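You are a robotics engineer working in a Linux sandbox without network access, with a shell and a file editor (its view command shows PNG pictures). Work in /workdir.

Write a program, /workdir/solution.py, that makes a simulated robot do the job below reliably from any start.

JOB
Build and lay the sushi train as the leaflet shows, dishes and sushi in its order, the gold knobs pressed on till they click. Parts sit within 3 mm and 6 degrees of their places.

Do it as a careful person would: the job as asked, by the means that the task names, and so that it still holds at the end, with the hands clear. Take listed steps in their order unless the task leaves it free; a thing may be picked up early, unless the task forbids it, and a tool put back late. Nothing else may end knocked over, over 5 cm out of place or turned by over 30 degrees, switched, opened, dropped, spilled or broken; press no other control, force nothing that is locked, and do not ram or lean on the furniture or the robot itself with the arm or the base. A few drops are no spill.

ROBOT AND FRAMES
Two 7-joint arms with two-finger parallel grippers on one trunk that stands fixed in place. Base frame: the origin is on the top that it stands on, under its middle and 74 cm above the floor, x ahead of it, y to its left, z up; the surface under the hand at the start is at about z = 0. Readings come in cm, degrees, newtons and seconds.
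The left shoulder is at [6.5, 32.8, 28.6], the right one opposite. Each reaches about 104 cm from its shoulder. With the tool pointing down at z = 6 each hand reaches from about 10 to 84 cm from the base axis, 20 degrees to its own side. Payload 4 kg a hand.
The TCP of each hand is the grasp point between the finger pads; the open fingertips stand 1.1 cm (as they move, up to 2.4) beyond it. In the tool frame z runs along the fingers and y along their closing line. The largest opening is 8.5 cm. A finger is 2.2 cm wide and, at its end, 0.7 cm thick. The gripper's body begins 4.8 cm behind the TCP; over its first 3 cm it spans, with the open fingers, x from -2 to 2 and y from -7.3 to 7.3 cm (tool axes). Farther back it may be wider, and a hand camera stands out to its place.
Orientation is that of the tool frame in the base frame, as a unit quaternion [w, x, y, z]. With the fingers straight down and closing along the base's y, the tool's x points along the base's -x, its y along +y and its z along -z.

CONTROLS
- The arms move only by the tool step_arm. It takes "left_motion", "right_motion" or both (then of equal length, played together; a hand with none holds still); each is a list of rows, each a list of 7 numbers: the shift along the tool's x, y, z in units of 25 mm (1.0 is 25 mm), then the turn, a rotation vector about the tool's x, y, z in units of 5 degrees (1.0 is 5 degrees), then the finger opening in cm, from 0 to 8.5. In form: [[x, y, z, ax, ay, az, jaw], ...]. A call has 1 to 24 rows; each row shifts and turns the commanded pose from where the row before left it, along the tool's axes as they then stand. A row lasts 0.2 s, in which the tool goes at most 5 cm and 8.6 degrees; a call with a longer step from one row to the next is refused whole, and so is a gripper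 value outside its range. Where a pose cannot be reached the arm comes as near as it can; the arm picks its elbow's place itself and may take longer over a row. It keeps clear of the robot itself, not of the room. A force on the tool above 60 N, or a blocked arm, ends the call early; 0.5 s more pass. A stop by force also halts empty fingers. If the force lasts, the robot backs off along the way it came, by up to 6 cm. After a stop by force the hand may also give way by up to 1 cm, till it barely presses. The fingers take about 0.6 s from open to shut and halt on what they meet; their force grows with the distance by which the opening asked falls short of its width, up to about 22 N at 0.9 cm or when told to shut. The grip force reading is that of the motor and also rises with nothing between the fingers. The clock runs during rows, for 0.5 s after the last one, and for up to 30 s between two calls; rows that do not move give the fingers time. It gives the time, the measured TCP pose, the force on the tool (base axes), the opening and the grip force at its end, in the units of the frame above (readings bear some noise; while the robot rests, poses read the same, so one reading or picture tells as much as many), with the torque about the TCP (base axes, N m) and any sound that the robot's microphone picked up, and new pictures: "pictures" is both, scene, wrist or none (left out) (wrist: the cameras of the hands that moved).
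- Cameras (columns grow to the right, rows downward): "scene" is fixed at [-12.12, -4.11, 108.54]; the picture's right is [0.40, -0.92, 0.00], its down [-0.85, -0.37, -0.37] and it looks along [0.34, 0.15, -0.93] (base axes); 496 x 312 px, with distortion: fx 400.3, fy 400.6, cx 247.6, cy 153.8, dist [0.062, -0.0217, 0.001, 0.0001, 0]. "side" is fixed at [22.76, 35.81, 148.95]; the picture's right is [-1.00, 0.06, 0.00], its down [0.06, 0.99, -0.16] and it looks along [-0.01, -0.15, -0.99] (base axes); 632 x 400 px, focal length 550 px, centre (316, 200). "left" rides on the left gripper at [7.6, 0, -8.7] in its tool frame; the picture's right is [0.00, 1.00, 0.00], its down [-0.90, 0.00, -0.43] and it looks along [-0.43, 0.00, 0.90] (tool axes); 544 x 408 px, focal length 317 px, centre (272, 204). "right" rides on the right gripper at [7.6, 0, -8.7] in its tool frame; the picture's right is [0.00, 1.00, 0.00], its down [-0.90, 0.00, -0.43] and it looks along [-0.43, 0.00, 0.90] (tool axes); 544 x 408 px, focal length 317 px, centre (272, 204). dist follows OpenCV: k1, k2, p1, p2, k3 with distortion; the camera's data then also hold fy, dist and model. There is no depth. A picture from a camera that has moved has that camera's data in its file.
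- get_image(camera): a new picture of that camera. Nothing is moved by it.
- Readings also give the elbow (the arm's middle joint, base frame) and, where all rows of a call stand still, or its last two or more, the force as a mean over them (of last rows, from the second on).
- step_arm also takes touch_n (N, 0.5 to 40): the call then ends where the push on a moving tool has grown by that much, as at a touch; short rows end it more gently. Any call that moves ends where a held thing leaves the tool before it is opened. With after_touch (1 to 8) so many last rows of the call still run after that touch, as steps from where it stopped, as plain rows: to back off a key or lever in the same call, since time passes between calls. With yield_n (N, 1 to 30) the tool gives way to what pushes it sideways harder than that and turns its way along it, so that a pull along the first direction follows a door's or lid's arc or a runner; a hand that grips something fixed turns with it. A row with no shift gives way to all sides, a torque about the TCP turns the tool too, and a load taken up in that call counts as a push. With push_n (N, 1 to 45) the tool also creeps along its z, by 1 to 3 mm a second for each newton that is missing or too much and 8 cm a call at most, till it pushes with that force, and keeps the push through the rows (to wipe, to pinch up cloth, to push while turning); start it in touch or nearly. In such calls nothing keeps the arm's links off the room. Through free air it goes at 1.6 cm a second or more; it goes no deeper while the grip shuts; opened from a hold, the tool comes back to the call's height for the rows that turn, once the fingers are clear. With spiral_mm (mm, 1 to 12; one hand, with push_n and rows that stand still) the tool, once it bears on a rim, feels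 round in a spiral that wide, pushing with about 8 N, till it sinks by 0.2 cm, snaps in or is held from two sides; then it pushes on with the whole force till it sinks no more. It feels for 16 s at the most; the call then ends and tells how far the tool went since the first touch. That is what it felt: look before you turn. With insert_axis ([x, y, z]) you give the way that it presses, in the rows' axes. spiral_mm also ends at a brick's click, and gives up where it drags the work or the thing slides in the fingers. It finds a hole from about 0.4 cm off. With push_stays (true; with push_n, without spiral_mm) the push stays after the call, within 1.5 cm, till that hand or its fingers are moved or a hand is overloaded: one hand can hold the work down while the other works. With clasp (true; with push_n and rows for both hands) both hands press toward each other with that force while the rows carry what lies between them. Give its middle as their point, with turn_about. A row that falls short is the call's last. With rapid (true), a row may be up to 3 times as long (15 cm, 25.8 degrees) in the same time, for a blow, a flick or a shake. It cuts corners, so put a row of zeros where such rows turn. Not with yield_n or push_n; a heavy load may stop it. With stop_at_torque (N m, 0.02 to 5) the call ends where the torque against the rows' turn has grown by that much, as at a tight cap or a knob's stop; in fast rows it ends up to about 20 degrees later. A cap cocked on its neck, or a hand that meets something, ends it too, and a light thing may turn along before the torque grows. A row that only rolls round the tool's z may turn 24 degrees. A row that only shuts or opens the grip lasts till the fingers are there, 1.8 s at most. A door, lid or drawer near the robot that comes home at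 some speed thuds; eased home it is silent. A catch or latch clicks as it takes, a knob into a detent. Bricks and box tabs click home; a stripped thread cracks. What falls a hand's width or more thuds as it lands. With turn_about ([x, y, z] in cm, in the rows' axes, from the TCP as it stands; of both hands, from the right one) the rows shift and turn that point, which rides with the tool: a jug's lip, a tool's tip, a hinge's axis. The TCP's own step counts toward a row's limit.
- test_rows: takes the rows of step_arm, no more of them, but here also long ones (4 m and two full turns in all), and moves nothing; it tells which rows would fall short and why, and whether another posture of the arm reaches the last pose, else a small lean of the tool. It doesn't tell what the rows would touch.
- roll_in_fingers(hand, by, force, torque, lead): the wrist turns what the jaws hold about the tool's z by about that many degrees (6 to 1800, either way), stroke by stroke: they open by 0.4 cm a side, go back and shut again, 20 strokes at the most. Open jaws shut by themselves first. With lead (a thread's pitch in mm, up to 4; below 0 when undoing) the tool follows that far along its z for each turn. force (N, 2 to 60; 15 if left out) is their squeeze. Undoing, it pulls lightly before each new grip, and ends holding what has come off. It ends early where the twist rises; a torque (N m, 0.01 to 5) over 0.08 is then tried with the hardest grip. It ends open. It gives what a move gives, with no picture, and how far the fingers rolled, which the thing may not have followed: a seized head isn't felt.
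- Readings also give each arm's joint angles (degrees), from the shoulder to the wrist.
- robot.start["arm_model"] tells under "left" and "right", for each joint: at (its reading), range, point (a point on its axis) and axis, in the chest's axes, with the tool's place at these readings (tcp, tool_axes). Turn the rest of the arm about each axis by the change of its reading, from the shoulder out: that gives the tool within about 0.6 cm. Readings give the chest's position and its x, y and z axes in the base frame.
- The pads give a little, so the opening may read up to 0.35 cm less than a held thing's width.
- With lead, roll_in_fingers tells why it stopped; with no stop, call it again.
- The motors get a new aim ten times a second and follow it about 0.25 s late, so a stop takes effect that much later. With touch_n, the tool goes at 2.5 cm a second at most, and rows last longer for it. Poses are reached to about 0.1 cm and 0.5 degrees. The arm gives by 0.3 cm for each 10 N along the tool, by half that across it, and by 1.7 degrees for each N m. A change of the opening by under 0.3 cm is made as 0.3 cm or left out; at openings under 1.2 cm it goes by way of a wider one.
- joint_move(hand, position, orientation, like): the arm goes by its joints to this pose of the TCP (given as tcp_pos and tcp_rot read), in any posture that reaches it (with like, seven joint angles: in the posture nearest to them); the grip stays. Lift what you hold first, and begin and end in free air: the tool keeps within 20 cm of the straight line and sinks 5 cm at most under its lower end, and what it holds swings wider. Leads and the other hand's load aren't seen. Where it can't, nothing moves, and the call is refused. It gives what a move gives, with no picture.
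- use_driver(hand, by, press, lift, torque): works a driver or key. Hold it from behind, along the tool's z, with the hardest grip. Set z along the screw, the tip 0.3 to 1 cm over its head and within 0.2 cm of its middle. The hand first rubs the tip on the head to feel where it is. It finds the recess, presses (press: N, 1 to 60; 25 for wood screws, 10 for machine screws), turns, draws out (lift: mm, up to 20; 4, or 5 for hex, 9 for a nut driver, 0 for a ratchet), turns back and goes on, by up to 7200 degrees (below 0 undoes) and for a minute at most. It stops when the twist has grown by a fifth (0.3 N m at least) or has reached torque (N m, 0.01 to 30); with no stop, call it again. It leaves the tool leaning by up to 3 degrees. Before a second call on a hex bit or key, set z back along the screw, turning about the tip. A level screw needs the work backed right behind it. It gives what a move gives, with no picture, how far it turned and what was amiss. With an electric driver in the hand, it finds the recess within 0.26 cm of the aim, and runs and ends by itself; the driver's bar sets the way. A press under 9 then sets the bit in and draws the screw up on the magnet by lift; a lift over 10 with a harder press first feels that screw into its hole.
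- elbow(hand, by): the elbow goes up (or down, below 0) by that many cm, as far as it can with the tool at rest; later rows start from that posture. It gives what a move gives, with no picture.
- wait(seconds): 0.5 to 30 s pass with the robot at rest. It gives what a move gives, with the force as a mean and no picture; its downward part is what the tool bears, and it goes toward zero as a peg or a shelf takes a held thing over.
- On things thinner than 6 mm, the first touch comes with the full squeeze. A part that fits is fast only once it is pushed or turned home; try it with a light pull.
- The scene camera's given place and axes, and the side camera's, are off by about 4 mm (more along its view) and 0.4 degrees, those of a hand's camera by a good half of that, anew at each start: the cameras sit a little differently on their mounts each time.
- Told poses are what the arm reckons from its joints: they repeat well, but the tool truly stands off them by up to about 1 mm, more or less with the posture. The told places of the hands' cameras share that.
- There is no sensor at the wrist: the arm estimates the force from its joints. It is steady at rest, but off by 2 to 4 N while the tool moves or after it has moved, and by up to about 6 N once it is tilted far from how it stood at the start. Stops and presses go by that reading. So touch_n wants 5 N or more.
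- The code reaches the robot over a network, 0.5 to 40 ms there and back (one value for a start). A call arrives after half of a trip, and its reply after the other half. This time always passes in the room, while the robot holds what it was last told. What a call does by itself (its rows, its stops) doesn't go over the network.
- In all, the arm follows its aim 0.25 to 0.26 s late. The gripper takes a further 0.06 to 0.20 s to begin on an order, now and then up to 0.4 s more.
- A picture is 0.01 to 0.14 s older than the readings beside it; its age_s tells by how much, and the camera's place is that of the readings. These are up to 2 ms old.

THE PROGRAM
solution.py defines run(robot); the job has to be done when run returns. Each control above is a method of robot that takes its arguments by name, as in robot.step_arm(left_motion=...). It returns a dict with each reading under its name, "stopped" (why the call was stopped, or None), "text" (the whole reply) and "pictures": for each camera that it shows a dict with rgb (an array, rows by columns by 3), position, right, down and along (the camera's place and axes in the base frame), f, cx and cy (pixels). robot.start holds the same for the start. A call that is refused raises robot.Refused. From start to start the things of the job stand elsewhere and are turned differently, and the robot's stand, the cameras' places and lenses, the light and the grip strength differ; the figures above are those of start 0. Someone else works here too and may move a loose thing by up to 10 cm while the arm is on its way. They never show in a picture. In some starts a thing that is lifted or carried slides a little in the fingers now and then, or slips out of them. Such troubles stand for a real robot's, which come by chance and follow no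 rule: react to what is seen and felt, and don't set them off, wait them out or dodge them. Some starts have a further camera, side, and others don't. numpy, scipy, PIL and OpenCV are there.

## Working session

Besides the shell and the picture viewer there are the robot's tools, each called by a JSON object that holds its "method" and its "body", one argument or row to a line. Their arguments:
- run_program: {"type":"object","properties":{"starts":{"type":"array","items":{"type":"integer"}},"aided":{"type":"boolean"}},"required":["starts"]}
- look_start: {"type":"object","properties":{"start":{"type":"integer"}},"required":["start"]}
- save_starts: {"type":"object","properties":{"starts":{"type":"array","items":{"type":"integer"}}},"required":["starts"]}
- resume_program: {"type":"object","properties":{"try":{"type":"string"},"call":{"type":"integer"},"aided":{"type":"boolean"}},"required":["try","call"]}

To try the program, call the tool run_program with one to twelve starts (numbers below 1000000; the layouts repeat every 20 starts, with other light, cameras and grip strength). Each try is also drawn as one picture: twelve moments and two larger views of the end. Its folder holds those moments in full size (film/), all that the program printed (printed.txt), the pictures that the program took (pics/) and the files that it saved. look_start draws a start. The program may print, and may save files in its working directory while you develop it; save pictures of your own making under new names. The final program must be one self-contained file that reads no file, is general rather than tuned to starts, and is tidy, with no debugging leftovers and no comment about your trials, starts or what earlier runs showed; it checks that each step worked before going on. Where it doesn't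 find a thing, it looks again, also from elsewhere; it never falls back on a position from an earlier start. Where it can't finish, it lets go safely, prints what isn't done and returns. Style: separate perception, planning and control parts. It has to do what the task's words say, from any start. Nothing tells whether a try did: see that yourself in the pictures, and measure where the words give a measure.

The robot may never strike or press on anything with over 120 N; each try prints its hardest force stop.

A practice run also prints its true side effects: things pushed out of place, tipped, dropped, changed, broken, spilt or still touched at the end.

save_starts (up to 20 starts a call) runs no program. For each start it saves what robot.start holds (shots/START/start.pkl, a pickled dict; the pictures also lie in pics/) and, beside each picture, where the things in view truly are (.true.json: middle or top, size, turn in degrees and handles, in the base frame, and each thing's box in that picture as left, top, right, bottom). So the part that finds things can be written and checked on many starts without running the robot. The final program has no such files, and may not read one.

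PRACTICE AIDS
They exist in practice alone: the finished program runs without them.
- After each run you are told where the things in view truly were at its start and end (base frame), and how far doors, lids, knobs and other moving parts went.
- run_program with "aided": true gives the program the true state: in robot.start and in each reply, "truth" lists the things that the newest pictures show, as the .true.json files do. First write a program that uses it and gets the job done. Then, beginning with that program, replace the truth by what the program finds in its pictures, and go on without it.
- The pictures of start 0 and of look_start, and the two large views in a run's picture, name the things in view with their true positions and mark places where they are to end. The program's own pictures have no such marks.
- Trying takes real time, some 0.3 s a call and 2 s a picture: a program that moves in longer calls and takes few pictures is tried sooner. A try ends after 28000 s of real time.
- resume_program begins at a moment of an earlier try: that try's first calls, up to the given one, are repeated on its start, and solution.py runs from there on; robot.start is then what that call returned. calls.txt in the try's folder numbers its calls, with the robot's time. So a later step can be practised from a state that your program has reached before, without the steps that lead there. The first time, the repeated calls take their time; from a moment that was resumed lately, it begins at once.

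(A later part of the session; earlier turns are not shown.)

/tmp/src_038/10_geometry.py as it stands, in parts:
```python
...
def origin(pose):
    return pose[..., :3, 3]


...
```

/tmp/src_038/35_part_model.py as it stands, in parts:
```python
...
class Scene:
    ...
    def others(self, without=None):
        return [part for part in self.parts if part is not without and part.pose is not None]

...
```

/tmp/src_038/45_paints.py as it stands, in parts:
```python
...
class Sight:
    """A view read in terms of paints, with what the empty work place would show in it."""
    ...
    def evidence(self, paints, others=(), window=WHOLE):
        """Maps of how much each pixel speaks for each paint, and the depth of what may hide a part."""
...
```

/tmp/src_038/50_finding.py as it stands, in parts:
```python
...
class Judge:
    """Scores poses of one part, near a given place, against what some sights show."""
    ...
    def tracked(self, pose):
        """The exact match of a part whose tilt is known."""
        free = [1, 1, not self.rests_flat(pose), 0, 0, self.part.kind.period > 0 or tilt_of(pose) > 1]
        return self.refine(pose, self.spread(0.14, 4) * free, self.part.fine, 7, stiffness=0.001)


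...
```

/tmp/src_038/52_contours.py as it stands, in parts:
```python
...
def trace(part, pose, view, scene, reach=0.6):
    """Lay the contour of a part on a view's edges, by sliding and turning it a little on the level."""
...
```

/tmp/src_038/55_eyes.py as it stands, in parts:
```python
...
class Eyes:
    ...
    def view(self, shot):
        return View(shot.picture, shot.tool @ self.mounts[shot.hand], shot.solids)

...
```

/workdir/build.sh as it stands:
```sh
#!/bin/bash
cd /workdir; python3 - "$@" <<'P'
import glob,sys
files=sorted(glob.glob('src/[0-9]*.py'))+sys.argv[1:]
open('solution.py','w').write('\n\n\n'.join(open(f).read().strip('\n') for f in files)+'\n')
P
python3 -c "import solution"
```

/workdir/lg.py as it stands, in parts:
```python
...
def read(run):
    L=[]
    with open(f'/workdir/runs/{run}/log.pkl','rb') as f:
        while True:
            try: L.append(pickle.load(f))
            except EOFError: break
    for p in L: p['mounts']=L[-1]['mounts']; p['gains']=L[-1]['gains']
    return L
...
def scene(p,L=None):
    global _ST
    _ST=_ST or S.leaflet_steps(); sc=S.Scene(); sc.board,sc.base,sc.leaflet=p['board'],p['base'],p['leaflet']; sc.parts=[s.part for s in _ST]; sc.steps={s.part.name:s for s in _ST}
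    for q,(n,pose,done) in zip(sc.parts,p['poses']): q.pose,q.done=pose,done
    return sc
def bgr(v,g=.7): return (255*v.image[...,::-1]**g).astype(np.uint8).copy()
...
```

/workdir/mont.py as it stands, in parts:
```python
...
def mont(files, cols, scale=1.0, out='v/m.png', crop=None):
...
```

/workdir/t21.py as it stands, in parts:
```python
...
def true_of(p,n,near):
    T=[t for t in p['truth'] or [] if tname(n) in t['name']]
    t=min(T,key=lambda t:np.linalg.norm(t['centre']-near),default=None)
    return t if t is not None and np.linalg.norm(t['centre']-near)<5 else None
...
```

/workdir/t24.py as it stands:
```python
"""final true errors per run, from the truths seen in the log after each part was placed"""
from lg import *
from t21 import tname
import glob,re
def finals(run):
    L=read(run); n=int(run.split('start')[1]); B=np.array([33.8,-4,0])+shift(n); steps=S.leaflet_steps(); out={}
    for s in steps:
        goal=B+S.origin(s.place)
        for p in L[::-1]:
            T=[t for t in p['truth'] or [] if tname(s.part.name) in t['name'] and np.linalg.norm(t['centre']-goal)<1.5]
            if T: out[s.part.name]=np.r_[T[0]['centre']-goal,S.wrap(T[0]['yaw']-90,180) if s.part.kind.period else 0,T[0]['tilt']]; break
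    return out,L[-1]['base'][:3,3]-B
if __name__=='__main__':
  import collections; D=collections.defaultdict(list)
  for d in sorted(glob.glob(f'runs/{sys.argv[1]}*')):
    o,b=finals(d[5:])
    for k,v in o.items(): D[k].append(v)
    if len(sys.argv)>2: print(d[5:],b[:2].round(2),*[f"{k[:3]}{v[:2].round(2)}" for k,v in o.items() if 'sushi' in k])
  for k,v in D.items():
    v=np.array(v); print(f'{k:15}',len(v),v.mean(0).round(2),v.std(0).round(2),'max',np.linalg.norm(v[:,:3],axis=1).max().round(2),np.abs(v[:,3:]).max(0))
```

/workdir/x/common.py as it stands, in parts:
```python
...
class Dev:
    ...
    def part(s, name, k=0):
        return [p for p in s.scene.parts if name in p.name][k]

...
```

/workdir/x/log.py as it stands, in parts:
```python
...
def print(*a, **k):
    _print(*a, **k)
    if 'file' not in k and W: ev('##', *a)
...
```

{"method": "run_program", "body": {
  "starts": [140,142,143,144,145,146,151,152,153,157,158,159],
  "aided": true
}}

```text
start 140: the program ran to its end; ended at 1076 s after 550 calls; force stops 0; side effects: none; picture: runs/038_start140/film.png
truly, at the start (base frame, cm): mini soy flask middle [22.0, 12.5, 3.5], turned 50.0 degrees; sign post middle [36.8, 40.5, 7.1], turned -90.0 degrees; red post sleeve middle [40.2, 43.0, 3.2], turned 179.0 degrees; sign post middle [36.8, 34.3, 7.1], turned -90.0 degrees; red post sleeve middle [33.7, 44.8, 3.2], turned 67.0 degrees; slip-on sushi sign middle [46.1, 43.0, 4.0], turned -104.0 degrees; red footed dish middle [31.9, -26.0, 2.4], turned 104.0 degrees; egg nigiri middle [38.8, -21.7, 2.5], turned -145.0 degrees; blue footed dish middle [17.5, -0.4, 1.1], turned -70.0 degrees; carrot nigiri middle [46.7, -7.0, 2.5], turned 169.0 degrees; white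 footed dish middle [37.8, -14.7, 2.4], turned -131.0 degrees; seaweed roll middle [48.4, -28.8, 2.5], turned -65.0 degrees; green footed dish middle [24.3, -14.0, 2.4], turned -7.0 degrees; beetroot nigiri middle [43.9, -16.0, 2.5], turned -13.0 degrees; black footed dish middle [18.1, -18.9, 1.7], turned -149.0 degrees; cucumber nigiri middle [43.5, -28.9, 2.5], turned 76.0 degrees
truly, at the end (base frame, cm): mini soy flask middle [33.8, 6.0, 7.5], turned 20.0 degrees; sign post middle [33.8, -1.8, 11.1], turned 150.0 degrees; red post sleeve middle [33.8, -1.8, 9.0], turned 47.0 degrees; sign post middle [33.8, 13.8, 11.1], turned -151.0 degrees; red post sleeve middle [33.8, 13.8, 9.0], turned 51.0 degrees; slip-on sushi sign middle [33.8, 6.0, 12.8], turned 90.0 degrees; red footed dish middle [33.7, 18.8, 6.9], turned -138.0 degrees; egg nigiri middle [33.8, 18.7, 7.8], turned -90.0 degrees; blue footed dish middle [28.5, 12.0, 6.9], turned 47.0 degrees; carrot nigiri middle [28.7, 11.9, 7.8], turned -90.0 degrees; white footed dish middle [28.6, 6.0, 6.9], turned -11.0 degrees; seaweed roll middle [28.8, 6.0, 7.8], turned 69.0 degrees; green footed dish middle [28.6, 0.0, 6.9], turned 112.0 degrees; beetroot nigiri middle [28.6, -0.1, 7.8], turned 91.0 degrees; black footed dish middle [33.9, -6.6, 6.9], turned 87.0 degrees; cucumber nigiri middle [33.9, -6.6, 7.8], turned -90.0 degrees
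sign: the sign has slipped out of the fingers
sign: the sign has slid in the fingers
the sushi train is built and laid

start 142: the program ran to its end; ended at 1025 s after 521 calls; force stops 0; side effects: none; picture: runs/038_start142/film.png
truly, at the start (base frame, cm): mini soy flask middle [20.9, 9.4, 3.5], turned -149.0 degrees; sign post middle [36.8, 40.5, 7.1], turned -90.0 degrees; red post sleeve middle [41.7, 42.1, 3.2], turned 32.0 degrees; sign post middle [36.8, 34.3, 7.1], turned -90.0 degrees; red post sleeve middle [34.6, 46.6, 0.9], turned 0.0 degrees; slip-on sushi sign middle [50.0, 33.5, 3.8], turned 5.0 degrees; red footed dish middle [46.9, -33.7, 1.7], turned -7.0 degrees; egg nigiri middle [36.3, -25.0, 2.5], turned -164.0 degrees; blue footed dish middle [17.5, -29.4, 1.1], turned 25.0 degrees; carrot nigiri middle [41.2, -15.9, 2.5], turned 86.0 degrees; white footed dish middle [45.0, -3.0, 2.4], turned -152.0 degrees; seaweed roll middle [35.9, -19.8, 2.5], turned 44.0 degrees; green footed dish middle [25.6, -13.6, 2.4], turned 10.0 degrees; beetroot nigiri middle [47.4, 6.9, 2.5], turned 55.0 degrees; black footed dish middle [19.2, -4.4, 2.4], turned 15.0 degrees; cucumber nigiri middle [45.5, -18.6, 2.5], turned -124.0 degrees
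truly, at the end (base frame, cm): mini soy flask middle [33.8, 6.0, 7.5], turned -149.0 degrees; sign post middle [33.8, -1.8, 11.1], turned -121.0 degrees; red post sleeve middle [33.8, -1.8, 9.0], turned -15.0 degrees; sign post middle [33.8, 13.8, 11.1], turned -92.0 degrees; red post sleeve middle [33.8, 13.8, 9.0], turned -167.0 degrees; slip-on sushi sign middle [33.8, 6.0, 12.8], turned 90.0 degrees; red footed dish middle [33.8, 18.7, 6.9], turned 0.0 degrees; egg nigiri middle [33.7, 18.7, 7.8], turned -89.0 degrees; blue footed dish middle [28.6, 12.1, 6.9], turned -156.0 degrees; carrot nigiri middle [28.7, 12.0, 7.8], turned 89.0 degrees; white footed dish middle [28.6, 6.0, 6.9], turned -2.0 degrees; seaweed roll middle [28.6, 6.0, 7.8], turned 164.0 degrees; green footed dish middle [28.7, 0.0, 6.9], turned 131.0 degrees; beetroot nigiri middle [28.6, 0.0, 7.8], turned 90.0 degrees; black footed dish middle [33.8, -6.7, 6.9], turned -89.0 degrees; cucumber nigiri middle [33.8, -6.6, 7.8], turned 90.0 degrees
the sushi train is built and laid

start 143: the program ran to its end; ended at 1160 s after 578 calls; force stops 0; side effects: none; picture: runs/038_start143/film.png
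truly, at the start (base frame, cm): mini soy flask middle [16.3, 22.4, 1.0], turned 91.0 degrees; sign post middle [36.8, 30.5, 7.1], turned -90.0 degrees; red post sleeve middle [31.1, 36.1, 1.5], turned 169.0 degrees; sign post middle [36.8, 24.3, 7.1], turned -90.0 degrees; red post sleeve middle [36.2, 38.7, 0.9], turned 171.0 degrees; slip-on sushi sign middle [48.3, 24.3, 4.0], turned -153.0 degrees; red footed dish middle [45.7, -39.5, 2.4], turned -102.0 degrees; egg nigiri middle [44.3, -32.1, 2.5], turned -15.0 degrees; blue footed dish middle [20.9, -36.9, 2.4], turned 156.0 degrees; carrot nigiri middle [49.8, -11.0, 0.6], turned 91.0 degrees; white footed dish middle [32.8, -24.5, 2.4], turned -90.0 degrees; seaweed roll middle [50.7, -31.7, 0.9], turned -92.0 degrees; green footed dish middle [22.1, -19.4, 2.4], turned 179.0 degrees; beetroot nigiri middle [44.3, -18.1, 2.5], turned -68.0 degrees; black footed dish middle [19.3, -42.8, 2.4], turned 100.0 degrees; cucumber nigiri middle [42.7, -29.0, 2.5], turned 8.0 degrees
truly, at the end (base frame, cm): mini soy flask middle [33.9, -4.0, 7.5], turned 143.0 degrees; sign post middle [33.8, 3.8, 11.1], turned -152.0 degrees; red post sleeve middle [33.8, -11.8, 9.0], turned 5.0 degrees; sign post middle [33.8, -11.8, 11.1], turned -162.0 degrees; red post sleeve middle [33.8, 3.8, 9.0], turned -5.0 degrees; slip-on sushi sign middle [33.8, -4.0, 12.8], turned 90.0 degrees; red footed dish middle [33.7, 8.8, 6.9], turned -162.0 degrees; egg nigiri middle [33.8, 8.7, 7.8], turned -90.0 degrees; blue footed dish middle [28.5, 2.1, 6.9], turned -55.0 degrees; carrot nigiri middle [28.6, 2.0, 7.8], turned -90.0 degrees; white footed dish middle [28.6, -3.9, 6.9], turned -61.0 degrees; seaweed roll middle [28.6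, -4.0, 7.8], turned 71.0 degrees; green footed dish middle [28.6, -10.0, 6.9], turned -90.0 degrees; beetroot nigiri middle [28.6, -10.0, 7.8], turned 90.0 degrees; black footed dish middle [33.8, -16.8, 6.9], turned 70.0 degrees; cucumber nigiri middle [33.9, -16.6, 7.8], turned -89.0 degrees
the sushi train is built and laid

start 144: the program ran to its end; ended at 1272 s after 622 calls; force stops 0; side effects: none; picture: runs/038_start144/film.png
truly, at the start (base frame, cm): mini soy flask middle [20.5, 41.1, 3.5], turned -100.0 degrees; sign post middle [31.8, 45.5, 7.1], turned -90.0 degrees; red post sleeve middle [32.8, 34.6, 3.2], turned -75.0 degrees; sign post middle [31.8, 39.3, 7.1], turned -90.0 degrees; red post sleeve middle [30.6, 42.8, 3.2], turned -168.0 degrees; slip-on sushi sign middle [32.3, 53.2, 0.8], turned 177.0 degrees; red footed dish middle [32.6, -16.7, 2.4], turned -78.0 degrees; egg nigiri middle [27.7, -26.5, 2.5], turned 49.0 degrees; blue footed dish middle [12.5, -5.2, 1.1], turned 48.0 degrees; carrot nigiri middle [40.7, -4.7, 2.5], turned 25.0 degrees; white footed dish middle [27.8, -9.5, 2.4], turned -90.0 degrees; seaweed roll middle [42.3, -24.5, 2.5], turned -24.0 degrees; green footed dish middle [12.5, -24.8, 1.1], turned -1.0 degrees; beetroot nigiri middle [39.2, 5.5, 2.5], turned -14.0 degrees; black footed dish middle [21.8, -9.3, 2.4], turned -96.0 degrees; cucumber nigiri middle [38.2, -14.1, 2.5], turned 130.0 degrees
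truly, at the end (base frame, cm): mini soy flask middle [28.7, 11.1, 7.5], turned 154.0 degrees; sign post middle [28.8, 18.8, 11.1], turned 160.0 degrees; red post sleeve middle [28.7, 3.2, 9.0], turned -157.0 degrees; sign post middle [28.7, 3.2, 11.1], turned 164.0 degrees; red post sleeve middle [28.8, 18.8, 9.0], turned 152.0 degrees; slip-on sushi sign middle [28.8, 11.0, 12.8], turned -90.0 degrees; red footed dish middle [28.8, 23.8, 6.9], turned -63.0 degrees; egg nigiri middle [28.8, 23.7, 7.8], turned 90.0 degrees; blue footed dish middle [23.6, 17.0, 6.9], turned -150.0 degrees; carrot nigiri middle [23.6, 16.9, 7.8], turned 90.0 degrees; white footed dish middle [23.6, 11.1, 6.9], turned -120.0 degrees; seaweed roll middle [23.5, 11.1, 7.8], turned 111.0 degrees; green footed dish middle [23.6, 5.0, 6.9], turned 137.0 degrees; beetroot nigiri middle [23.5, 5.0, 7.8], turned 90.0 degrees; black footed dish middle [28.8, -1.7, 6.9], turned -171.0 degrees; gold post knob middle [28.8, 18.8, 16.4], turned -136.0 degrees
sign: the sign has slid in the fingers
sign: the sign has slid in the fingers
white dish: the white dish has slid in the fingers
white dish: the white dish has slid in the fingers
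the sushi train is built and laid

start 145: the program ran to its end; ended at 1084 s after 504 calls; force stops 0; side effects: none; picture: runs/038_start145/film.png
truly, at the start (base frame, cm): mini soy flask middle [18.6, 27.3, 3.5], turned -132.0 degrees; sign post middle [31.8, 30.5, 7.1], turned -90.0 degrees; red post sleeve middle [26.8, 34.1, 3.2], turned -75.0 degrees; sign post middle [31.8, 24.3, 7.1], turned -90.0 degrees; red post sleeve middle [34.0, 20.3, 3.2], turned -90.0 degrees; slip-on sushi sign middle [39.8, 33.6, 4.0], turned -49.0 degrees; red footed dish middle [40.1, -37.2, 2.4], turned -70.0 degrees; egg nigiri middle [38.0, -43.9, 0.8], turned 8.0 degrees; blue footed dish middle [14.2, -22.4, 2.4], turned 175.0 degrees; carrot nigiri middle [40.9, -26.4, 2.5], turned -110.0 degrees; white footed dish middle [40.2, -9.1, 2.4], turned -65.0 degrees; seaweed roll middle [41.7, -42.3, 2.5], turned 129.0 degrees; green footed dish middle [14.5, -31.1, 2.4], turned 54.0 degrees; beetroot nigiri middle [28.2, -25.1, 2.5], turned -54.0 degrees; black footed dish middle [17.2, -14.4, 2.4], turned -91.0 degrees; cucumber nigiri middle [31.9, -40.5, 2.5], turned 0.0 degrees
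truly, at the end (base frame, cm): mini soy flask middle [28.7, -4.0, 7.5], turned -131.0 degrees; sign post middle [28.8, -11.8, 11.1], turned 168.0 degrees; red post sleeve middle [28.8, 3.8, 9.0], turned -180.0 degrees; sign post middle [28.8, 3.8, 11.1], turned -88.0 degrees; red post sleeve middle [28.8, -11.8, 9.0], turned -89.0 degrees; slip-on sushi sign middle [28.8, -4.0, 12.8], turned -90.0 degrees; red footed dish middle [28.8, 8.8, 6.9], turned 94.0 degrees; egg nigiri middle [28.7, 8.6, 7.8], turned -89.0 degrees; blue footed dish middle [23.6, 2.0, 6.9], turned 11.0 degrees; carrot nigiri middle [23.6, 1.9, 7.8], turned -90.0 degrees; white footed dish middle [23.5, -4.0, 6.9], turned 145.0 degrees; seaweed roll middle [23.5, -4.0, 7.8], turned -155.0 degrees; green footed dish middle [23.5, -10.0, 6.9], turned -66.0 degrees; beetroot nigiri middle [23.6, -10.1, 7.8], turned -89.0 degrees; black footed dish middle [28.9, -16.8, 6.9], turned -16.0 degrees; cucumber nigiri middle [28.9, -16.7, 7.8], turned -90.0 degrees
green dish: the green dish has slid in the fingers
egg sushi: the fingers were blocked at the egg sushi
the sushi train is built and laid

start 146: the program ran to its end; ended at 983 s after 484 calls; force stops 0; side effects: none; picture: runs/038_start146/film.png
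truly, at the start (base frame, cm): mini soy flask middle [28.7, 20.5, 3.5], turned -112.0 degrees; sign post middle [36.8, 25.5, 7.1], turned -90.0 degrees; red post sleeve middle [33.7, 16.1, 3.2], turned -113.0 degrees; sign post middle [36.8, 19.3, 7.1], turned -90.0 degrees; red post sleeve middle [33.7, 20.1, 3.2], turned 37.0 degrees; slip-on sushi sign middle [47.2, 21.0, 4.0], turned -132.0 degrees; red footed dish middle [46.8, -38.4, 2.4], turned 60.0 degrees; egg nigiri middle [47.5, -45.4, 2.5], turned -53.0 degrees; blue footed dish middle [19.0, -30.9, 2.4], turned 139.0 degrees; carrot nigiri middle [46.1, -20.0, 2.5], turned 154.0 degrees; white footed dish middle [33.1, -31.2, 2.4], turned 21.0 degrees; seaweed roll middle [41.6, -43.8, 2.5], turned -4.0 degrees; green footed dish middle [23.5, -46.0, 2.4], turned -4.0 degrees; beetroot nigiri middle [45.6, -7.7, 2.5], turned 151.0 degrees; black footed dish middle [18.1, -22.9, 1.7], turned -81.0 degrees; cucumber nigiri middle [30.2, -46.4, 2.5], turned 163.0 degrees
truly, at the end (base frame, cm): mini soy flask middle [33.7, -8.9, 7.5], turned -127.0 degrees; sign post middle [33.8, -16.8, 11.1], turned -179.0 degrees; red post sleeve middle [33.8, -1.2, 9.0], turned 180.0 degrees; sign post middle [33.8, -1.2, 11.1], turned -136.0 degrees; red post sleeve middle [33.8, -16.8, 9.0], turned 71.0 degrees; slip-on sushi sign middle [33.8, -8.9, 12.8], turned -90.0 degrees; red footed dish middle [33.8, 3.8, 6.9], turned -135.0 degrees; egg nigiri middle [33.7, 3.7, 7.8], turned 90.0 degrees; blue footed dish middle [28.6, -3.0, 6.9], turned 19.0 degrees; carrot nigiri middle [28.6, -3.0, 7.8], turned -89.0 degrees; white footed dish middle [28.6, -8.9, 6.9], turned -144.0 degrees; seaweed roll middle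 [28.6, -9.0, 7.8], turned 147.0 degrees; green footed dish middle [28.6, -15.0, 6.9], turned 175.0 degrees; beetroot nigiri middle [28.5, -14.9, 7.8], turned 91.0 degrees; black footed dish middle [33.8, -21.8, 6.9], turned -77.0 degrees; cucumber nigiri middle [33.9, -21.7, 7.8], turned 90.0 degrees
cucumber sushi: the cucumber sushi has slipped out of the fingers
the sushi train is built and laid

start 151: the program ran to its end; ended at 1013 s after 513 calls; force stops 0; side effects: none; picture: runs/038_start151/film.png
truly, at the start (base frame, cm): mini soy flask middle [22.7, 11.0, 3.5], turned -142.0 degrees; sign post middle [36.8, 30.5, 7.1], turned -90.0 degrees; red post sleeve middle [30.3, 30.5, 3.2], turned -90.0 degrees; sign post middle [36.8, 24.3, 7.1], turned -90.0 degrees; red post sleeve middle [34.3, 37.4, 0.9], turned -28.0 degrees; slip-on sushi sign middle [48.4, 29.8, 4.0], turned -39.0 degrees; red footed dish middle [48.3, -39.6, 2.4], turned -42.0 degrees; egg nigiri middle [38.6, -32.2, 2.5], turned -53.0 degrees; blue footed dish middle [24.7, -43.9, 1.6], turned 174.0 degrees; carrot nigiri middle [35.0, -24.0, 2.5], turned 42.0 degrees; white footed dish middle [45.2, -24.0, 2.4], turned 124.0 degrees; seaweed roll middle [37.0, -41.4, 2.5], turned 75.0 degrees; green footed dish middle [20.7, -37.1, 2.4], turned 26.0 degrees; beetroot nigiri middle [46.5, -5.6, 2.5], turned 167.0 degrees; black footed dish middle [21.4, -7.5, 2.4], turned -62.0 degrees; cucumber nigiri middle [41.7, -44.9, 0.6], turned 1.0 degrees
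truly, at the end (base frame, cm): mini soy flask middle [33.8, -4.0, 7.5], turned -112.0 degrees; sign post middle [33.8, 3.8, 11.1], turned -88.0 degrees; red post sleeve middle [33.8, -11.8, 9.0], turned -164.0 degrees; sign post middle [33.8, -11.8, 11.1], turned -105.0 degrees; red post sleeve middle [33.8, 3.8, 9.0], turned -84.0 degrees; slip-on sushi sign middle [33.8, -4.0, 12.8], turned -90.0 degrees; red footed dish middle [33.7, 8.7, 6.9], turned 138.0 degrees; egg nigiri middle [33.8, 8.7, 7.8], turned 90.0 degrees; blue footed dish middle [28.6, 2.0, 6.9], turned -24.0 degrees; carrot nigiri middle [28.6, 2.0, 7.8], turned 90.0 degrees; white footed dish middle [28.5, -4.0, 6.9], turned -176.0 degrees; seaweed roll middle [28.6, -4.0, 7.8], turned -150.0 degrees; green footed dish middle [28.7, -10.0, 6.9], turned -169.0 degrees; beetroot nigiri middle [28.6, -10.0, 7.8], turned -91.0 degrees; black footed dish middle [33.9, -16.7, 6.9], turned 119.0 degrees; cucumber nigiri middle [33.9, -16.7, 7.8], turned -90.0 degrees
the sushi train is built and laid

start 152: the program ran to its end; ended at 1019 s after 499 calls; force stops 0; side effects: none; picture: runs/038_start152/film.png
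truly, at the start (base frame, cm): mini soy flask middle [24.9, 34.8, 3.5], turned -134.0 degrees; sign post middle [36.8, 30.5, 7.1], turned -90.0 degrees; red post sleeve middle [37.2, 36.1, 1.5], turned -179.0 degrees; sign post middle [36.8, 24.3, 7.1], turned -90.0 degrees; red post sleeve middle [33.8, 28.7, 3.2], turned -8.0 degrees; slip-on sushi sign middle [51.9, 25.1, 1.7], turned 34.0 degrees; red footed dish middle [44.5, -36.5, 2.4], turned -151.0 degrees; egg nigiri middle [28.2, -45.5, 0.6], turned 0.0 degrees; blue footed dish middle [20.0, -21.7, 2.4], turned -157.0 degrees; carrot nigiri middle [42.2, -21.9, 2.5], turned 167.0 degrees; white footed dish middle [32.8, -24.5, 2.4], turned -90.0 degrees; seaweed roll middle [46.5, -44.0, 0.8], turned 156.0 degrees; green footed dish middle [20.0, -38.5, 2.4], turned 50.0 degrees; beetroot nigiri middle [45.7, -6.0, 2.5], turned -53.0 degrees; black footed dish middle [19.9, -30.5, 2.4], turned 108.0 degrees; cucumber nigiri middle [44.0, -30.8, 2.5], turned 53.0 degrees
truly, at the end (base frame, cm): mini soy flask middle [33.8, -4.0, 7.5], turned -134.0 degrees; sign post middle [33.8, 3.8, 11.1], turned -88.0 degrees; red post sleeve middle [33.8, 3.8, 9.0], turned -179.0 degrees; sign post middle [33.8, -11.8, 11.1], turned -99.0 degrees; red post sleeve middle [33.8, -11.8, 9.0], turned -120.0 degrees; slip-on sushi sign middle [33.8, -4.0, 12.8], turned -90.0 degrees; red footed dish middle [33.8, 8.7, 6.9], turned 149.0 degrees; egg nigiri middle [33.8, 8.7, 7.8], turned 91.0 degrees; blue footed dish middle [28.6, 2.0, 6.9], turned 68.0 degrees; carrot nigiri middle [28.5, 2.0, 7.8], turned -90.0 degrees; white footed dish middle [28.7, -4.0, 6.9], turned -59.0 degrees; seaweed roll middle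 [28.7, -4.0, 7.8], turned -130.0 degrees; green footed dish middle [28.6, -10.0, 6.9], turned -131.0 degrees; beetroot nigiri middle [28.6, -9.9, 7.8], turned 91.0 degrees; black footed dish middle [33.9, -16.7, 6.9], turned 92.0 degrees; cucumber nigiri middle [33.7, -16.7, 7.8], turned -90.0 degrees
the sushi train is built and laid

start 153: the program ran to its end; ended at 1091 s after 531 calls; force stops 0; side effects: none; picture: runs/038_start153/film.png
truly, at the start (base frame, cm): mini soy flask middle [14.0, 17.2, 0.9], turned -132.0 degrees; sign post middle [36.8, 30.5, 7.1], turned -90.0 degrees; red post sleeve middle [44.2, 36.2, 1.5], turned 144.0 degrees; sign post middle [36.8, 24.3, 7.1], turned -90.0 degrees; red post sleeve middle [38.1, 37.1, 0.9], turned -1.0 degrees; slip-on sushi sign middle [50.2, 23.6, 1.8], turned 28.0 degrees; red footed dish middle [42.9, -30.1, 2.4], turned 160.0 degrees; egg nigiri middle [31.6, -30.2, 2.5], turned -94.0 degrees; blue footed dish middle [22.4, 3.7, 2.4], turned 99.0 degrees; carrot nigiri middle [47.8, -20.2, 2.5], turned -93.0 degrees; white footed dish middle [29.4, -23.7, 2.4], turned 47.0 degrees; seaweed roll middle [37.3, -31.4, 2.5], turned 30.0 degrees; green footed dish middle [19.5, -26.9, 2.4], turned 107.0 degrees; beetroot nigiri middle [45.2, -14.7, 2.5], turned 24.0 degrees; black footed dish middle [16.7, -5.6, 0.7], turned 104.0 degrees; cucumber nigiri middle [45.8, -42.5, 2.5], turned -9.0 degrees
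truly, at the end (base frame, cm): mini soy flask middle [33.8, -4.0, 7.5], turned 3.0 degrees; sign post middle [33.8, -11.8, 11.1], turned -133.0 degrees; red post sleeve middle [33.8, -11.8, 9.0], turned 144.0 degrees; sign post middle [33.8, 3.8, 11.1], turned -106.0 degrees; red post sleeve middle [33.8, 3.8, 9.0], turned -151.0 degrees; slip-on sushi sign middle [33.8, -4.0, 12.8], turned 90.0 degrees; red footed dish middle [33.8, 8.7, 6.9], turned 133.0 degrees; egg nigiri middle [33.9, 8.7, 7.8], turned 90.0 degrees; blue footed dish middle [28.6, 1.9, 6.9], turned 99.0 degrees; carrot nigiri middle [28.6, 2.0, 7.8], turned -90.0 degrees; white footed dish middle [28.5, -4.0, 6.9], turned -177.0 degrees; seaweed roll middle [28.6, -4.0, 7.8], turned 120.0 degrees; green footed dish middle [28.6, -10.0, 6.9], turned -28.0 degrees; beetroot nigiri middle [28.7, -10.0, 7.8], turned 90.0 degrees; black footed dish middle [33.8, -16.7, 6.9], turned 60.0 degrees; cucumber nigiri middle [33.9, -16.7, 7.8], turned 90.0 degrees
sign: the sign has slipped out of the fingers
the sushi train is built and laid

start 157: the program ran to its end; ended at 1265 s after 613 calls; force stops 0; side effects: none; picture: runs/038_start157/film.png
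truly, at the start (base frame, cm): mini soy flask middle [11.9, 20.0, 1.8], turned 149.0 degrees; sign post middle [31.8, 35.5, 7.1], turned -90.0 degrees; red post sleeve middle [25.5, 38.9, 3.2], turned 29.0 degrees; sign post middle [31.8, 29.3, 7.1], turned -90.0 degrees; red post sleeve middle [28.8, 42.8, 0.9], turned -166.0 degrees; slip-on sushi sign middle [25.1, 32.6, 4.0], turned -180.0 degrees; red footed dish middle [39.8, -33.8, 2.4], turned -18.0 degrees; egg nigiri middle [26.8, -39.2, 0.6], turned 1.0 degrees; blue footed dish middle [15.0, -35.5, 2.4], turned 142.0 degrees; carrot nigiri middle [42.4, 3.9, 2.5], turned -82.0 degrees; white footed dish middle [41.6, -20.2, 2.4], turned 51.0 degrees; seaweed roll middle [45.9, -26.7, 0.9], turned -90.0 degrees; green footed dish middle [19.2, -28.2, 2.4], turned 154.0 degrees; beetroot nigiri middle [38.8, -4.5, 2.5], turned 172.0 degrees; black footed dish middle [13.0, -14.9, 1.7], turned -58.0 degrees; cucumber nigiri middle [41.2, -39.5, 0.8], turned 156.0 degrees
truly, at the end (base frame, cm): mini soy flask middle [28.7, 1.1, 7.5], turned 105.0 degrees; sign post middle [28.8, -6.8, 11.1], turned 151.0 degrees; red post sleeve middle [28.8, -6.8, 9.0], turned 146.0 degrees; sign post middle [28.7, 8.8, 11.1], turned -165.0 degrees; red post sleeve middle [28.7, 8.8, 9.0], turned 162.0 degrees; slip-on sushi sign middle [28.7, 1.0, 12.8], turned 90.0 degrees; red footed dish middle [28.7, 13.8, 6.9], turned -18.0 degrees; egg nigiri middle [28.8, 13.6, 7.8], turned 91.0 degrees; blue footed dish middle [23.7, 7.0, 6.9], turned -5.0 degrees; carrot nigiri middle [23.5, 7.0, 7.8], turned -90.0 degrees; white footed dish middle [23.5, 1.0, 6.9], turned -39.0 degrees; seaweed roll middle [23.7, 1.0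, 7.8], turned -161.0 degrees; green footed dish middle [23.6, -4.9, 6.9], turned 18.0 degrees; beetroot nigiri middle [23.6, -5.0, 7.8], turned -89.0 degrees; black footed dish middle [28.8, -11.6, 6.9], turned -51.0 degrees; cucumber nigiri middle [28.8, -11.7, 7.8], turned -90.0 degrees
left post: the left post is not where it was seen
left post: the left post is not where it was seen
red dish: the red dish is not where it was seen
the sushi train is built and laid

start 158: the program ran to its end; ended at 1082 s after 547 calls; force stops 0; side effects: none; picture: runs/038_start158/film.png
truly, at the start (base frame, cm): mini soy flask middle [22.3, 38.8, 1.0], turned 10.0 degrees; sign post middle [36.8, 30.5, 7.1], turned -90.0 degrees; red post sleeve middle [33.3, 28.1, 3.2], turned 116.0 degrees; sign post middle [36.8, 24.3, 7.1], turned -90.0 degrees; red post sleeve middle [39.0, 38.5, 0.9], turned 161.0 degrees; slip-on sushi sign middle [44.8, 26.4, 4.0], turned 77.0 degrees; red footed dish middle [45.0, -30.7, 2.4], turned -5.0 degrees; egg nigiri middle [43.2, -44.1, 0.6], turned 0.0 degrees; blue footed dish middle [16.5, -30.9, 0.7], turned -63.0 degrees; carrot nigiri middle [40.6, -24.0, 2.5], turned -109.0 degrees; white footed dish middle [32.8, -24.5, 2.4], turned -90.0 degrees; seaweed roll middle [35.7, -30.3, 2.5], turned -129.0 degrees; green footed dish middle [21.9, -44.3, 1.1], turned 23.0 degrees; beetroot nigiri middle [45.4, -11.3, 2.5], turned -62.0 degrees; black footed dish middle [18.1, -18.6, 1.7], turned 93.0 degrees; cucumber nigiri middle [38.6, -38.4, 2.5], turned -130.0 degrees
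truly, at the end (base frame, cm): mini soy flask middle [33.8, -4.0, 7.5], turned -71.0 degrees; sign post middle [33.8, 3.8, 11.1], turned -166.0 degrees; red post sleeve middle [33.8, 3.8, 9.0], turned 86.0 degrees; sign post middle [33.8, -11.7, 11.1], turned -165.0 degrees; red post sleeve middle [33.8, -11.7, 9.0], turned 40.0 degrees; slip-on sushi sign middle [33.7, -3.9, 12.8], turned 90.0 degrees; red footed dish middle [33.8, 8.7, 6.9], turned -60.0 degrees; egg nigiri middle [33.8, 8.7, 7.8], turned -89.0 degrees; blue footed dish middle [28.5, 2.0, 6.9], turned 150.0 degrees; carrot nigiri middle [28.6, 2.0, 7.8], turned -90.0 degrees; white footed dish middle [28.7, -3.9, 6.9], turned -30.0 degrees; seaweed roll middle [28.4, -4.0, 7.8], turned -104.0 degrees; green footed dish middle [28.6, -10.0, 6.9], turned -87.0 degrees; beetroot nigiri middle [28.6, -9.9, 7.8], turned 89.0 degrees; black footed dish middle [33.9, -16.7, 6.9], turned 101.0 degrees; cucumber nigiri middle [33.8, -16.6, 7.8], turned 90.0 degrees
the sushi train is built and laid

start 159: the program ran to its end; ended at 1070 s after 527 calls; force stops 0; side effects: none; picture: runs/038_start159/film.png
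truly, at the start (base frame, cm): mini soy flask middle [19.1, -17.1, 3.5], turned -178.0 degrees; sign post middle [36.8, 30.5, 7.1], turned -90.0 degrees; red post sleeve middle [36.6, 27.4, 3.2], turned 46.0 degrees; sign post middle [36.8, 24.3, 7.1], turned -90.0 degrees; red post sleeve middle [41.1, 34.2, 3.2], turned -64.0 degrees; slip-on sushi sign middle [48.2, 24.2, 4.0], turned 38.0 degrees; red footed dish middle [42.8, -44.0, 1.5], turned -30.0 degrees; egg nigiri middle [50.1, -31.5, 0.8], turned -144.0 degrees; blue footed dish middle [19.0, -8.5, 2.4], turned 127.0 degrees; carrot nigiri middle [45.4, -7.1, 2.5], turned -58.0 degrees; white footed dish middle [32.5, -22.7, 2.4], turned -4.0 degrees; seaweed roll middle [43.8, -31.4, 2.5], turned 95.0 degrees; green footed dish middle [19.1, -28.0, 2.4], turned 31.0 degrees; beetroot nigiri middle [46.4, -20.1, 2.5], turned 62.0 degrees; black footed dish middle [23.6, -34.5, 2.4], turned 180.0 degrees; cucumber nigiri middle [29.1, -42.0, 2.5], turned -134.0 degrees
truly, at the end (base frame, cm): mini soy flask middle [33.8, -4.1, 7.5], turned -148.0 degrees; sign post middle [33.8, 3.8, 11.1], turned 177.0 degrees; red post sleeve middle [33.8, 3.8, 9.0], turned -12.0 degrees; sign post middle [33.8, -11.8, 11.1], turned -166.0 degrees; red post sleeve middle [33.8, -11.8, 9.0], turned 172.0 degrees; slip-on sushi sign middle [33.8, -3.9, 12.8], turned 90.0 degrees; red footed dish middle [33.9, 8.8, 6.9], turned -38.0 degrees; egg nigiri middle [33.8, 8.7, 7.8], turned 90.0 degrees; blue footed dish middle [28.6, 2.0, 6.9], turned -83.0 degrees; carrot nigiri middle [28.5, 2.0, 7.8], turned -90.0 degrees; white footed dish middle [28.7, -4.0, 6.9], turned 71.0 degrees; seaweed roll middle [28.6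, -4.0, 7.8], turned -145.0 degrees; green footed dish middle [28.6, -10.1, 6.9], turned -104.0 degrees; beetroot nigiri middle [28.7, -10.0, 7.8], turned 90.0 degrees; black footed dish middle [33.8, -16.7, 6.9], turned 134.0 degrees; cucumber nigiri middle [33.9, -16.7, 7.8], turned -90.0 degrees
sign: the sign has slipped out of the fingers
sign: the sign has slid in the fingers
carrot sushi: the carrot sushi has slipped out of the fingers
the sushi train is built and laid
```

```bash
cd /workdir && export OMP_NUM_THREADS=1 OPENBLAS_NUM_THREADS=1 && python3 t24.py 038; for d in runs/038_start*; do echo "$d snaps $(grep -c '!.*snap' $d/events.txt) other: $(grep '  !' $d/events.txt | grep -v snap | cut -c1-130 | tr '\n' '|') $(tail -1 $d/events.txt)"; done
```

```text
soy flask       12 [-0.02  0.02  0.    0.    0.  ] [0.06 0.06 0.   0.   0.  ] max 0.14 [0. 0.]
left post       12 [-0.01  0.   -0.    0.    0.  ] [0.03 0.   0.   0.   0.  ] max 0.1 [0. 0.]
right post      12 [-0.01  0.01 -0.    0.    0.08] [0.03 0.03 0.   0.   0.28] max 0.1 [0. 1.]
left sleeve     12 [-0.01  0.    0.    0.    0.  ] [0.03 0.   0.   0.   0.  ] max 0.1 [0. 0.]
right sleeve    12 [-0.01  0.01  0.    0.    0.  ] [0.03 0.03 0.   0.   0.  ] max 0.1 [0. 0.]
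sign            12 [-0.02  0.03  0.    0.    0.  ] [0.04 0.04 0.   0.   0.  ] max 0.14 [0. 0.]
left knob       4 [ 0.03 -0.02 -0.    0.    0.25] [0.04 0.04 0.   0.   0.43] max 0.14 [0. 1.]
right knob      4 [ 0.  0. -0.  0.  0.] [0. 0. 0. 0. 0.] max 0.0 [0. 0.]
red dish        12 [-0.02  0.06  0.03  0.    0.  ] [0.06 0.05 0.   0.   0.  ] max 0.14 [0. 0.]
blue dish       12 [-0.02  0.01  0.03  0.    0.  ] [0.06 0.05 0.   0.   0.  ] max 0.14 [0. 0.]
white dish      12 [-0.01  0.03  0.03  0.    0.  ] [0.08 0.05 0.   0.   0.  ] max 0.14 [0. 0.]
green dish      12 [0.01 0.   0.03 0.   0.  ] [0.05 0.04 0.   0.   0.  ] max 0.1 [0. 0.]
black dish      12 [ 0.04 -0.01  0.03  0.    0.  ] [0.05 0.06 0.   0.   0.  ] max 0.14 [0. 0.]
egg sushi       12 [-0.02 -0.02  0.    0.42  0.  ] [0.06 0.04 0.   0.49 0.  ] max 0.14 [1. 0.]
carrot sushi    12 [-0.01 -0.02  0.    0.    0.  ] [0.06 0.04 0.   0.41 0.  ] max 0.14 [1. 0.]
roll sushi      12 [0.   0.01 0.05 0.   0.  ] [0.1  0.03 0.   0.   0.  ] max 0.21 [0. 0.]
beetroot sushi  12 [0.   0.01 0.   0.25 0.  ] [0.06 0.06 0.   0.72 0.  ] max 0.14 [1. 0.]
cucumber sushi  12 [0.04 0.03 0.   0.08 0.  ] [0.08 0.05 0.   0.28 0.  ] max 0.14 [1. 0.]
runs/038_start140 snaps 2 other:  305.2    ! step_arm stopped in row 5 (left hand): the held thing left the tool; the commanded pose is now the measured one None| 1076.2 end 327 MB 144 shots
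runs/038_start142 snaps 2 other:  1024.8 end 323 MB 137 shots
runs/038_start143 snaps 2 other:  1160.3 end 345 MB 144 shots
runs/038_start144 snaps 2 other:  1271.8 end 349 MB 157 shots
runs/038_start145 snaps 2 other:  1084.3 end 343 MB 132 shots
runs/038_start146 snaps 2 other:  915.2    ! joint_move stopped (right hand): the held thing left the tool; the commanded pose is now the measured one None|  982.6 end 320 MB 129 shots
runs/038_start151 snaps 2 other:  1013.3 end 342 MB 133 shots
runs/038_start152 snaps 2 other:  1019.0 end 319 MB 130 shots
runs/038_start153 snaps 2 other:  468.9    ! joint_move stopped (right hand): the held thing left the tool; the commanded pose is now the measured one None| 1090.9 end 340 MB 135 shots
runs/038_start157 snaps 2 other:  1264.6 end 344 MB 157 shots
runs/038_start158 snaps 2 other:  1082.1 end 342 MB 140 shots
runs/038_start159 snaps 2 other:  309.5    ! step_arm stopped in row 5 (left hand): the held thing left the tool; the commanded pose is now the measured one None| 871.0    ! step_arm None thud| 1069.6 end 335 MB 141 shots
```

```bash
cd /workdir && grep -n -B3 -A4 "slid #" runs/038_start144/events.txt runs/038_start145/events.txt | cut -d- -f2- | cut -c1-150 | head -70; grep -n -B3 -A3 "##" runs/038_start157/events.txt | cut -c1-150 | head -40
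```

```text
39- 401.5 inspect sign [-0.5  25.11  4.  ] 0 #49
40- 401.5 pick sign left [-0.5  25.11  4.  ] tilt 0 lean 10 open 1.6 #50
41- 415.0    got 0.48 32.3
runs/038_start144/events.txt:42: 423.4    slid #52 0.65
43- 424.5 ## sign: the sign has slid in the fingers
44- 436.9    lower 0.45 F [-1.1, -0.4, -1.4] stop 
45- 457.6 inspect sign [ -4.9  -29.05   4.  ] 0 #54
46- 457.6 pick sign right [ -4.9  -29.05   4.  ] tilt 0 lean 10 open 1.6 #55
47- 472.7    got 0.48 32.0
runs/038_start144/events.txt:48: 480.6    slid #57 0.3
49- 480.6 ## sign: the sign has slid in the fingers
50- 492.5    lower 0.83 F [-0.8, -1.0, 3.0] stop 
51- 501.8 inspect sign [ -5.06 -28.88   4.  ] 0 #59
52- 501.8 pick sign right [ -5.06 -28.88   4.  ] tilt 0 lean 10 open 1.6 #60
-
87- 801.1 inspect white dish [ -1.11 -20.57   2.35] 0 #93
88- 801.1 pick white dish right [ -1.11 -20.57   2.35] tilt 0 lean 0 open 1.6 #94
89- 813.5    got 3.58 20.1
0.35
91- 821.7 ## white dish: the white dish has slid in the fingers
92- 831.6    lower 0.1 F [-0.3, 0.2, 0.9] stop 
93- 840.7 inspect white dish [  1.1  -27.02   2.35] 0 #98
94- 840.7 pick white dish right [  1.1  -27.02   2.35] tilt 0 lean 0 open 1.6 #99
95- 853.1    got 3.58 20.3
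0.25
97- 861.0 ## white dish: the white dish has slid in the fingers
98- 870.7    lower 0.34 F [0.0, -1.0, 1.4] stop 
99- 882.4 inspect white dish [  1.06 -27.13   2.35] 0 #103
100- 882.4 pick white dish right [  1.06 -27.13   2.35] tilt 0 lean 0 open 1.6 #104
-
68- 629.6 inspect green dish [-14.28 -27.05   2.35] 0 #77
69- 629.6 pick green dish right [-14.28 -27.05   2.35] tilt 0 lean 40 open 1.6 #78
70- 645.5    got 3.59 17.6
0.6
72- 650.6 ## green dish: the green dish has slid in the fingers
73- 662.7    lower 0.35 F [0.8, 2.2, -0.5] stop 
74- 672.1 inspect green dish [ -6.99 -29.16   2.35] 0 #82
75- 672.1 pick green dish left [ -6.99 -29.16   2.35] tilt 0 lean 10 open 1.6 #83
6- 116.6    sits soy flask True (array([0.01, 0.02]), np.float64(0.0)) #15 cpu19
7- 134.6 inspect left post [ 2.84 34.6   7.1 ] 0 #17
8- 134.6 pick left post left [ 2.84 34.6   7.1 ] tilt 0 lean 0 open 1.6 #18
9: 142.0 ## left post: the left post is not where it was seen
10- 142.0 search ['left post'] #19
11- 162.5 inspect left post [ 2.84 28.44  7.1 ] 0 #21
12- 162.5 pick left post left [ 2.84 28.44  7.1 ] tilt 0 lean 0 open 1.6 #22
13: 169.4 ## left post: the left post is not where it was seen
14- 169.4 search ['left post'] #23
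15- 189.8 inspect left post [ 2.8  28.33  7.1 ] 0 #25
16- 189.8 pick left post left [ 2.8  28.33  7.1 ] tilt 0 lean 0 open 1.6 #26
--
62- 540.0    ! step_arm stopped in row 20 (left hand): the force on the tool changed by as much as was asked; the commanded pose now lies on the row's
63- 540.0    lower 1.98 F [1.5, 1.2, 3.7] stop snap
64- 541.8    sits right knob True (array([ 0.08, -0.1 ]), np.float64(0.0)) #69 cpu50
65: 558.3 ## red dish: the red dish is not where it was seen
66- 558.3 search ['red dish'] #72
67- 576.0 inspect red dish [ 10.3  -28.46   2.35] 0 #74
68- 576.0 pick red dish right [ 10.3  -28.46   2.35] tilt 0 lean 10 open 1.6 #75
--
140-1225.5    lower 0.03 F [0.1, 1.1, 1.2]  
141-1228.9    sits cucumber sushi False (array([-0.01, -0.38]), np.float64(1.4)) #153 cpu100
142-1239.9    sits cucumber sushi True (array([-0.04,  0.08]), np.float64(-1.4)) #154 cpu101
143:1264.6 ## the sushi train is built and laid
144-1264.6 end 344 MB 157 shots
```

```bash
cd /workdir && export OMP_NUM_THREADS=1 OPENBLAS_NUM_THREADS=1 && ./build.sh && cat > t63.py <<'E'
"""Quality of the last look before grasping a post, over logged tries."""
from t21 import *
import os
R=[os.path.basename(d) for r in sys.argv[1:] for d in sorted(glob.glob(f'runs/{r}*')) if os.path.exists(d+'/events.txt')]
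I=[]
for run in R:
    L=read(run); out=[]
    for k,p in enumerate(L):
        if p['tag'][:1]==['pick'] and 'post' in p['step'] and not p['held']:
            sc=scene(p); part=sc.steps[p['step']].part
            if part.pose is None: continue
            s=S.Sight(view(p),p['gains'][p['hand']],sc); m=S.Judge(part,[s],sc,S.origin(part.pose)).tracked(part.pose)
            t=true_of(p,p['step'],S.origin(part.pose)); tr=S.trace(part,part.pose,s.view,sc)
            out.append(f"#{k} q{m.quality:.2f} tr{tr.fit:.2f}"+('' if t is None else f" e{(S.origin(m.pose)-t['centre'])[:2].round(2)}"))
            if m.quality<.2:
                maps,_=s.evidence(['wood','ink','ink'],sc.others(part)); I+=[bgr(s.view),np.uint8((np.dstack(maps)+3)/6*255)]
    print(run,*out)
if I: mont(I[:6],2,.8)
E
python3 t63.py 038 036_start137 035_start117
```

```text
038_start140 #18 q0.68 tr0.51 e[-0.    0.03] #24 q0.67 tr0.50 e[-0.03  0.03]
038_start142 #18 q0.55 tr0.49 e[ 0.04 -0.05] #24 q0.68 tr0.55 e[0.   0.06]
038_start143 #26 q0.44 tr0.47 e[-0.02 -0.07] #32 q0.64 tr0.51 e[-0.01  0.02]
038_start144 #18 q0.59 tr0.43 e[-0.04  0.1 ] #24 q0.64 tr0.51 e[0.02 0.01]
038_start145 #18 q0.52 tr0.51 e[0.02 0.05] #24 q0.46 tr0.49 e[ 0.04 -0.06]
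038_start146 #18 q0.65 tr0.48 e[-0.04  0.06] #24 q0.44 tr0.52 e[ 0.04 -0.03]
038_start151 #18 q0.41 tr0.51 e[ 0.11 -0.09] #24 q0.67 tr0.51 e[0.03 0.01]
038_start152 #18 q0.42 tr0.53 e[0.04 0.03] #24 q0.67 tr0.50 e[-0.03  0.04]
038_start153 #22 q0.62 tr0.45 e[ 0.01 -0.01] #28 q0.65 tr0.50 e[-0.09 -0.02]
038_start157 #18 q0.09 tr0.31 e[-0.01  0.17] #22 q0.09 tr0.38 e[ 0.07 -0.17] #26 q0.46 tr0.51 e[-0.02  0.11] #32 q0.61 tr0.45 e[-0.02 -0.02]
038_start158 #22 q0.36 tr0.49 e[ 0.04 -0.06] #28 q0.64 tr0.52 e[-0.04  0.02]
038_start159 #18 q0.41 tr0.52 e[ 0.1  -0.08] #24 q0.60 tr0.50 e[-0.    0.03]
036_start137 #18 q0.09 tr0.34 e[-0.01  0.15] #24 q0.05 tr0.39 e[ 0.08 -0.15]
035_start117
```

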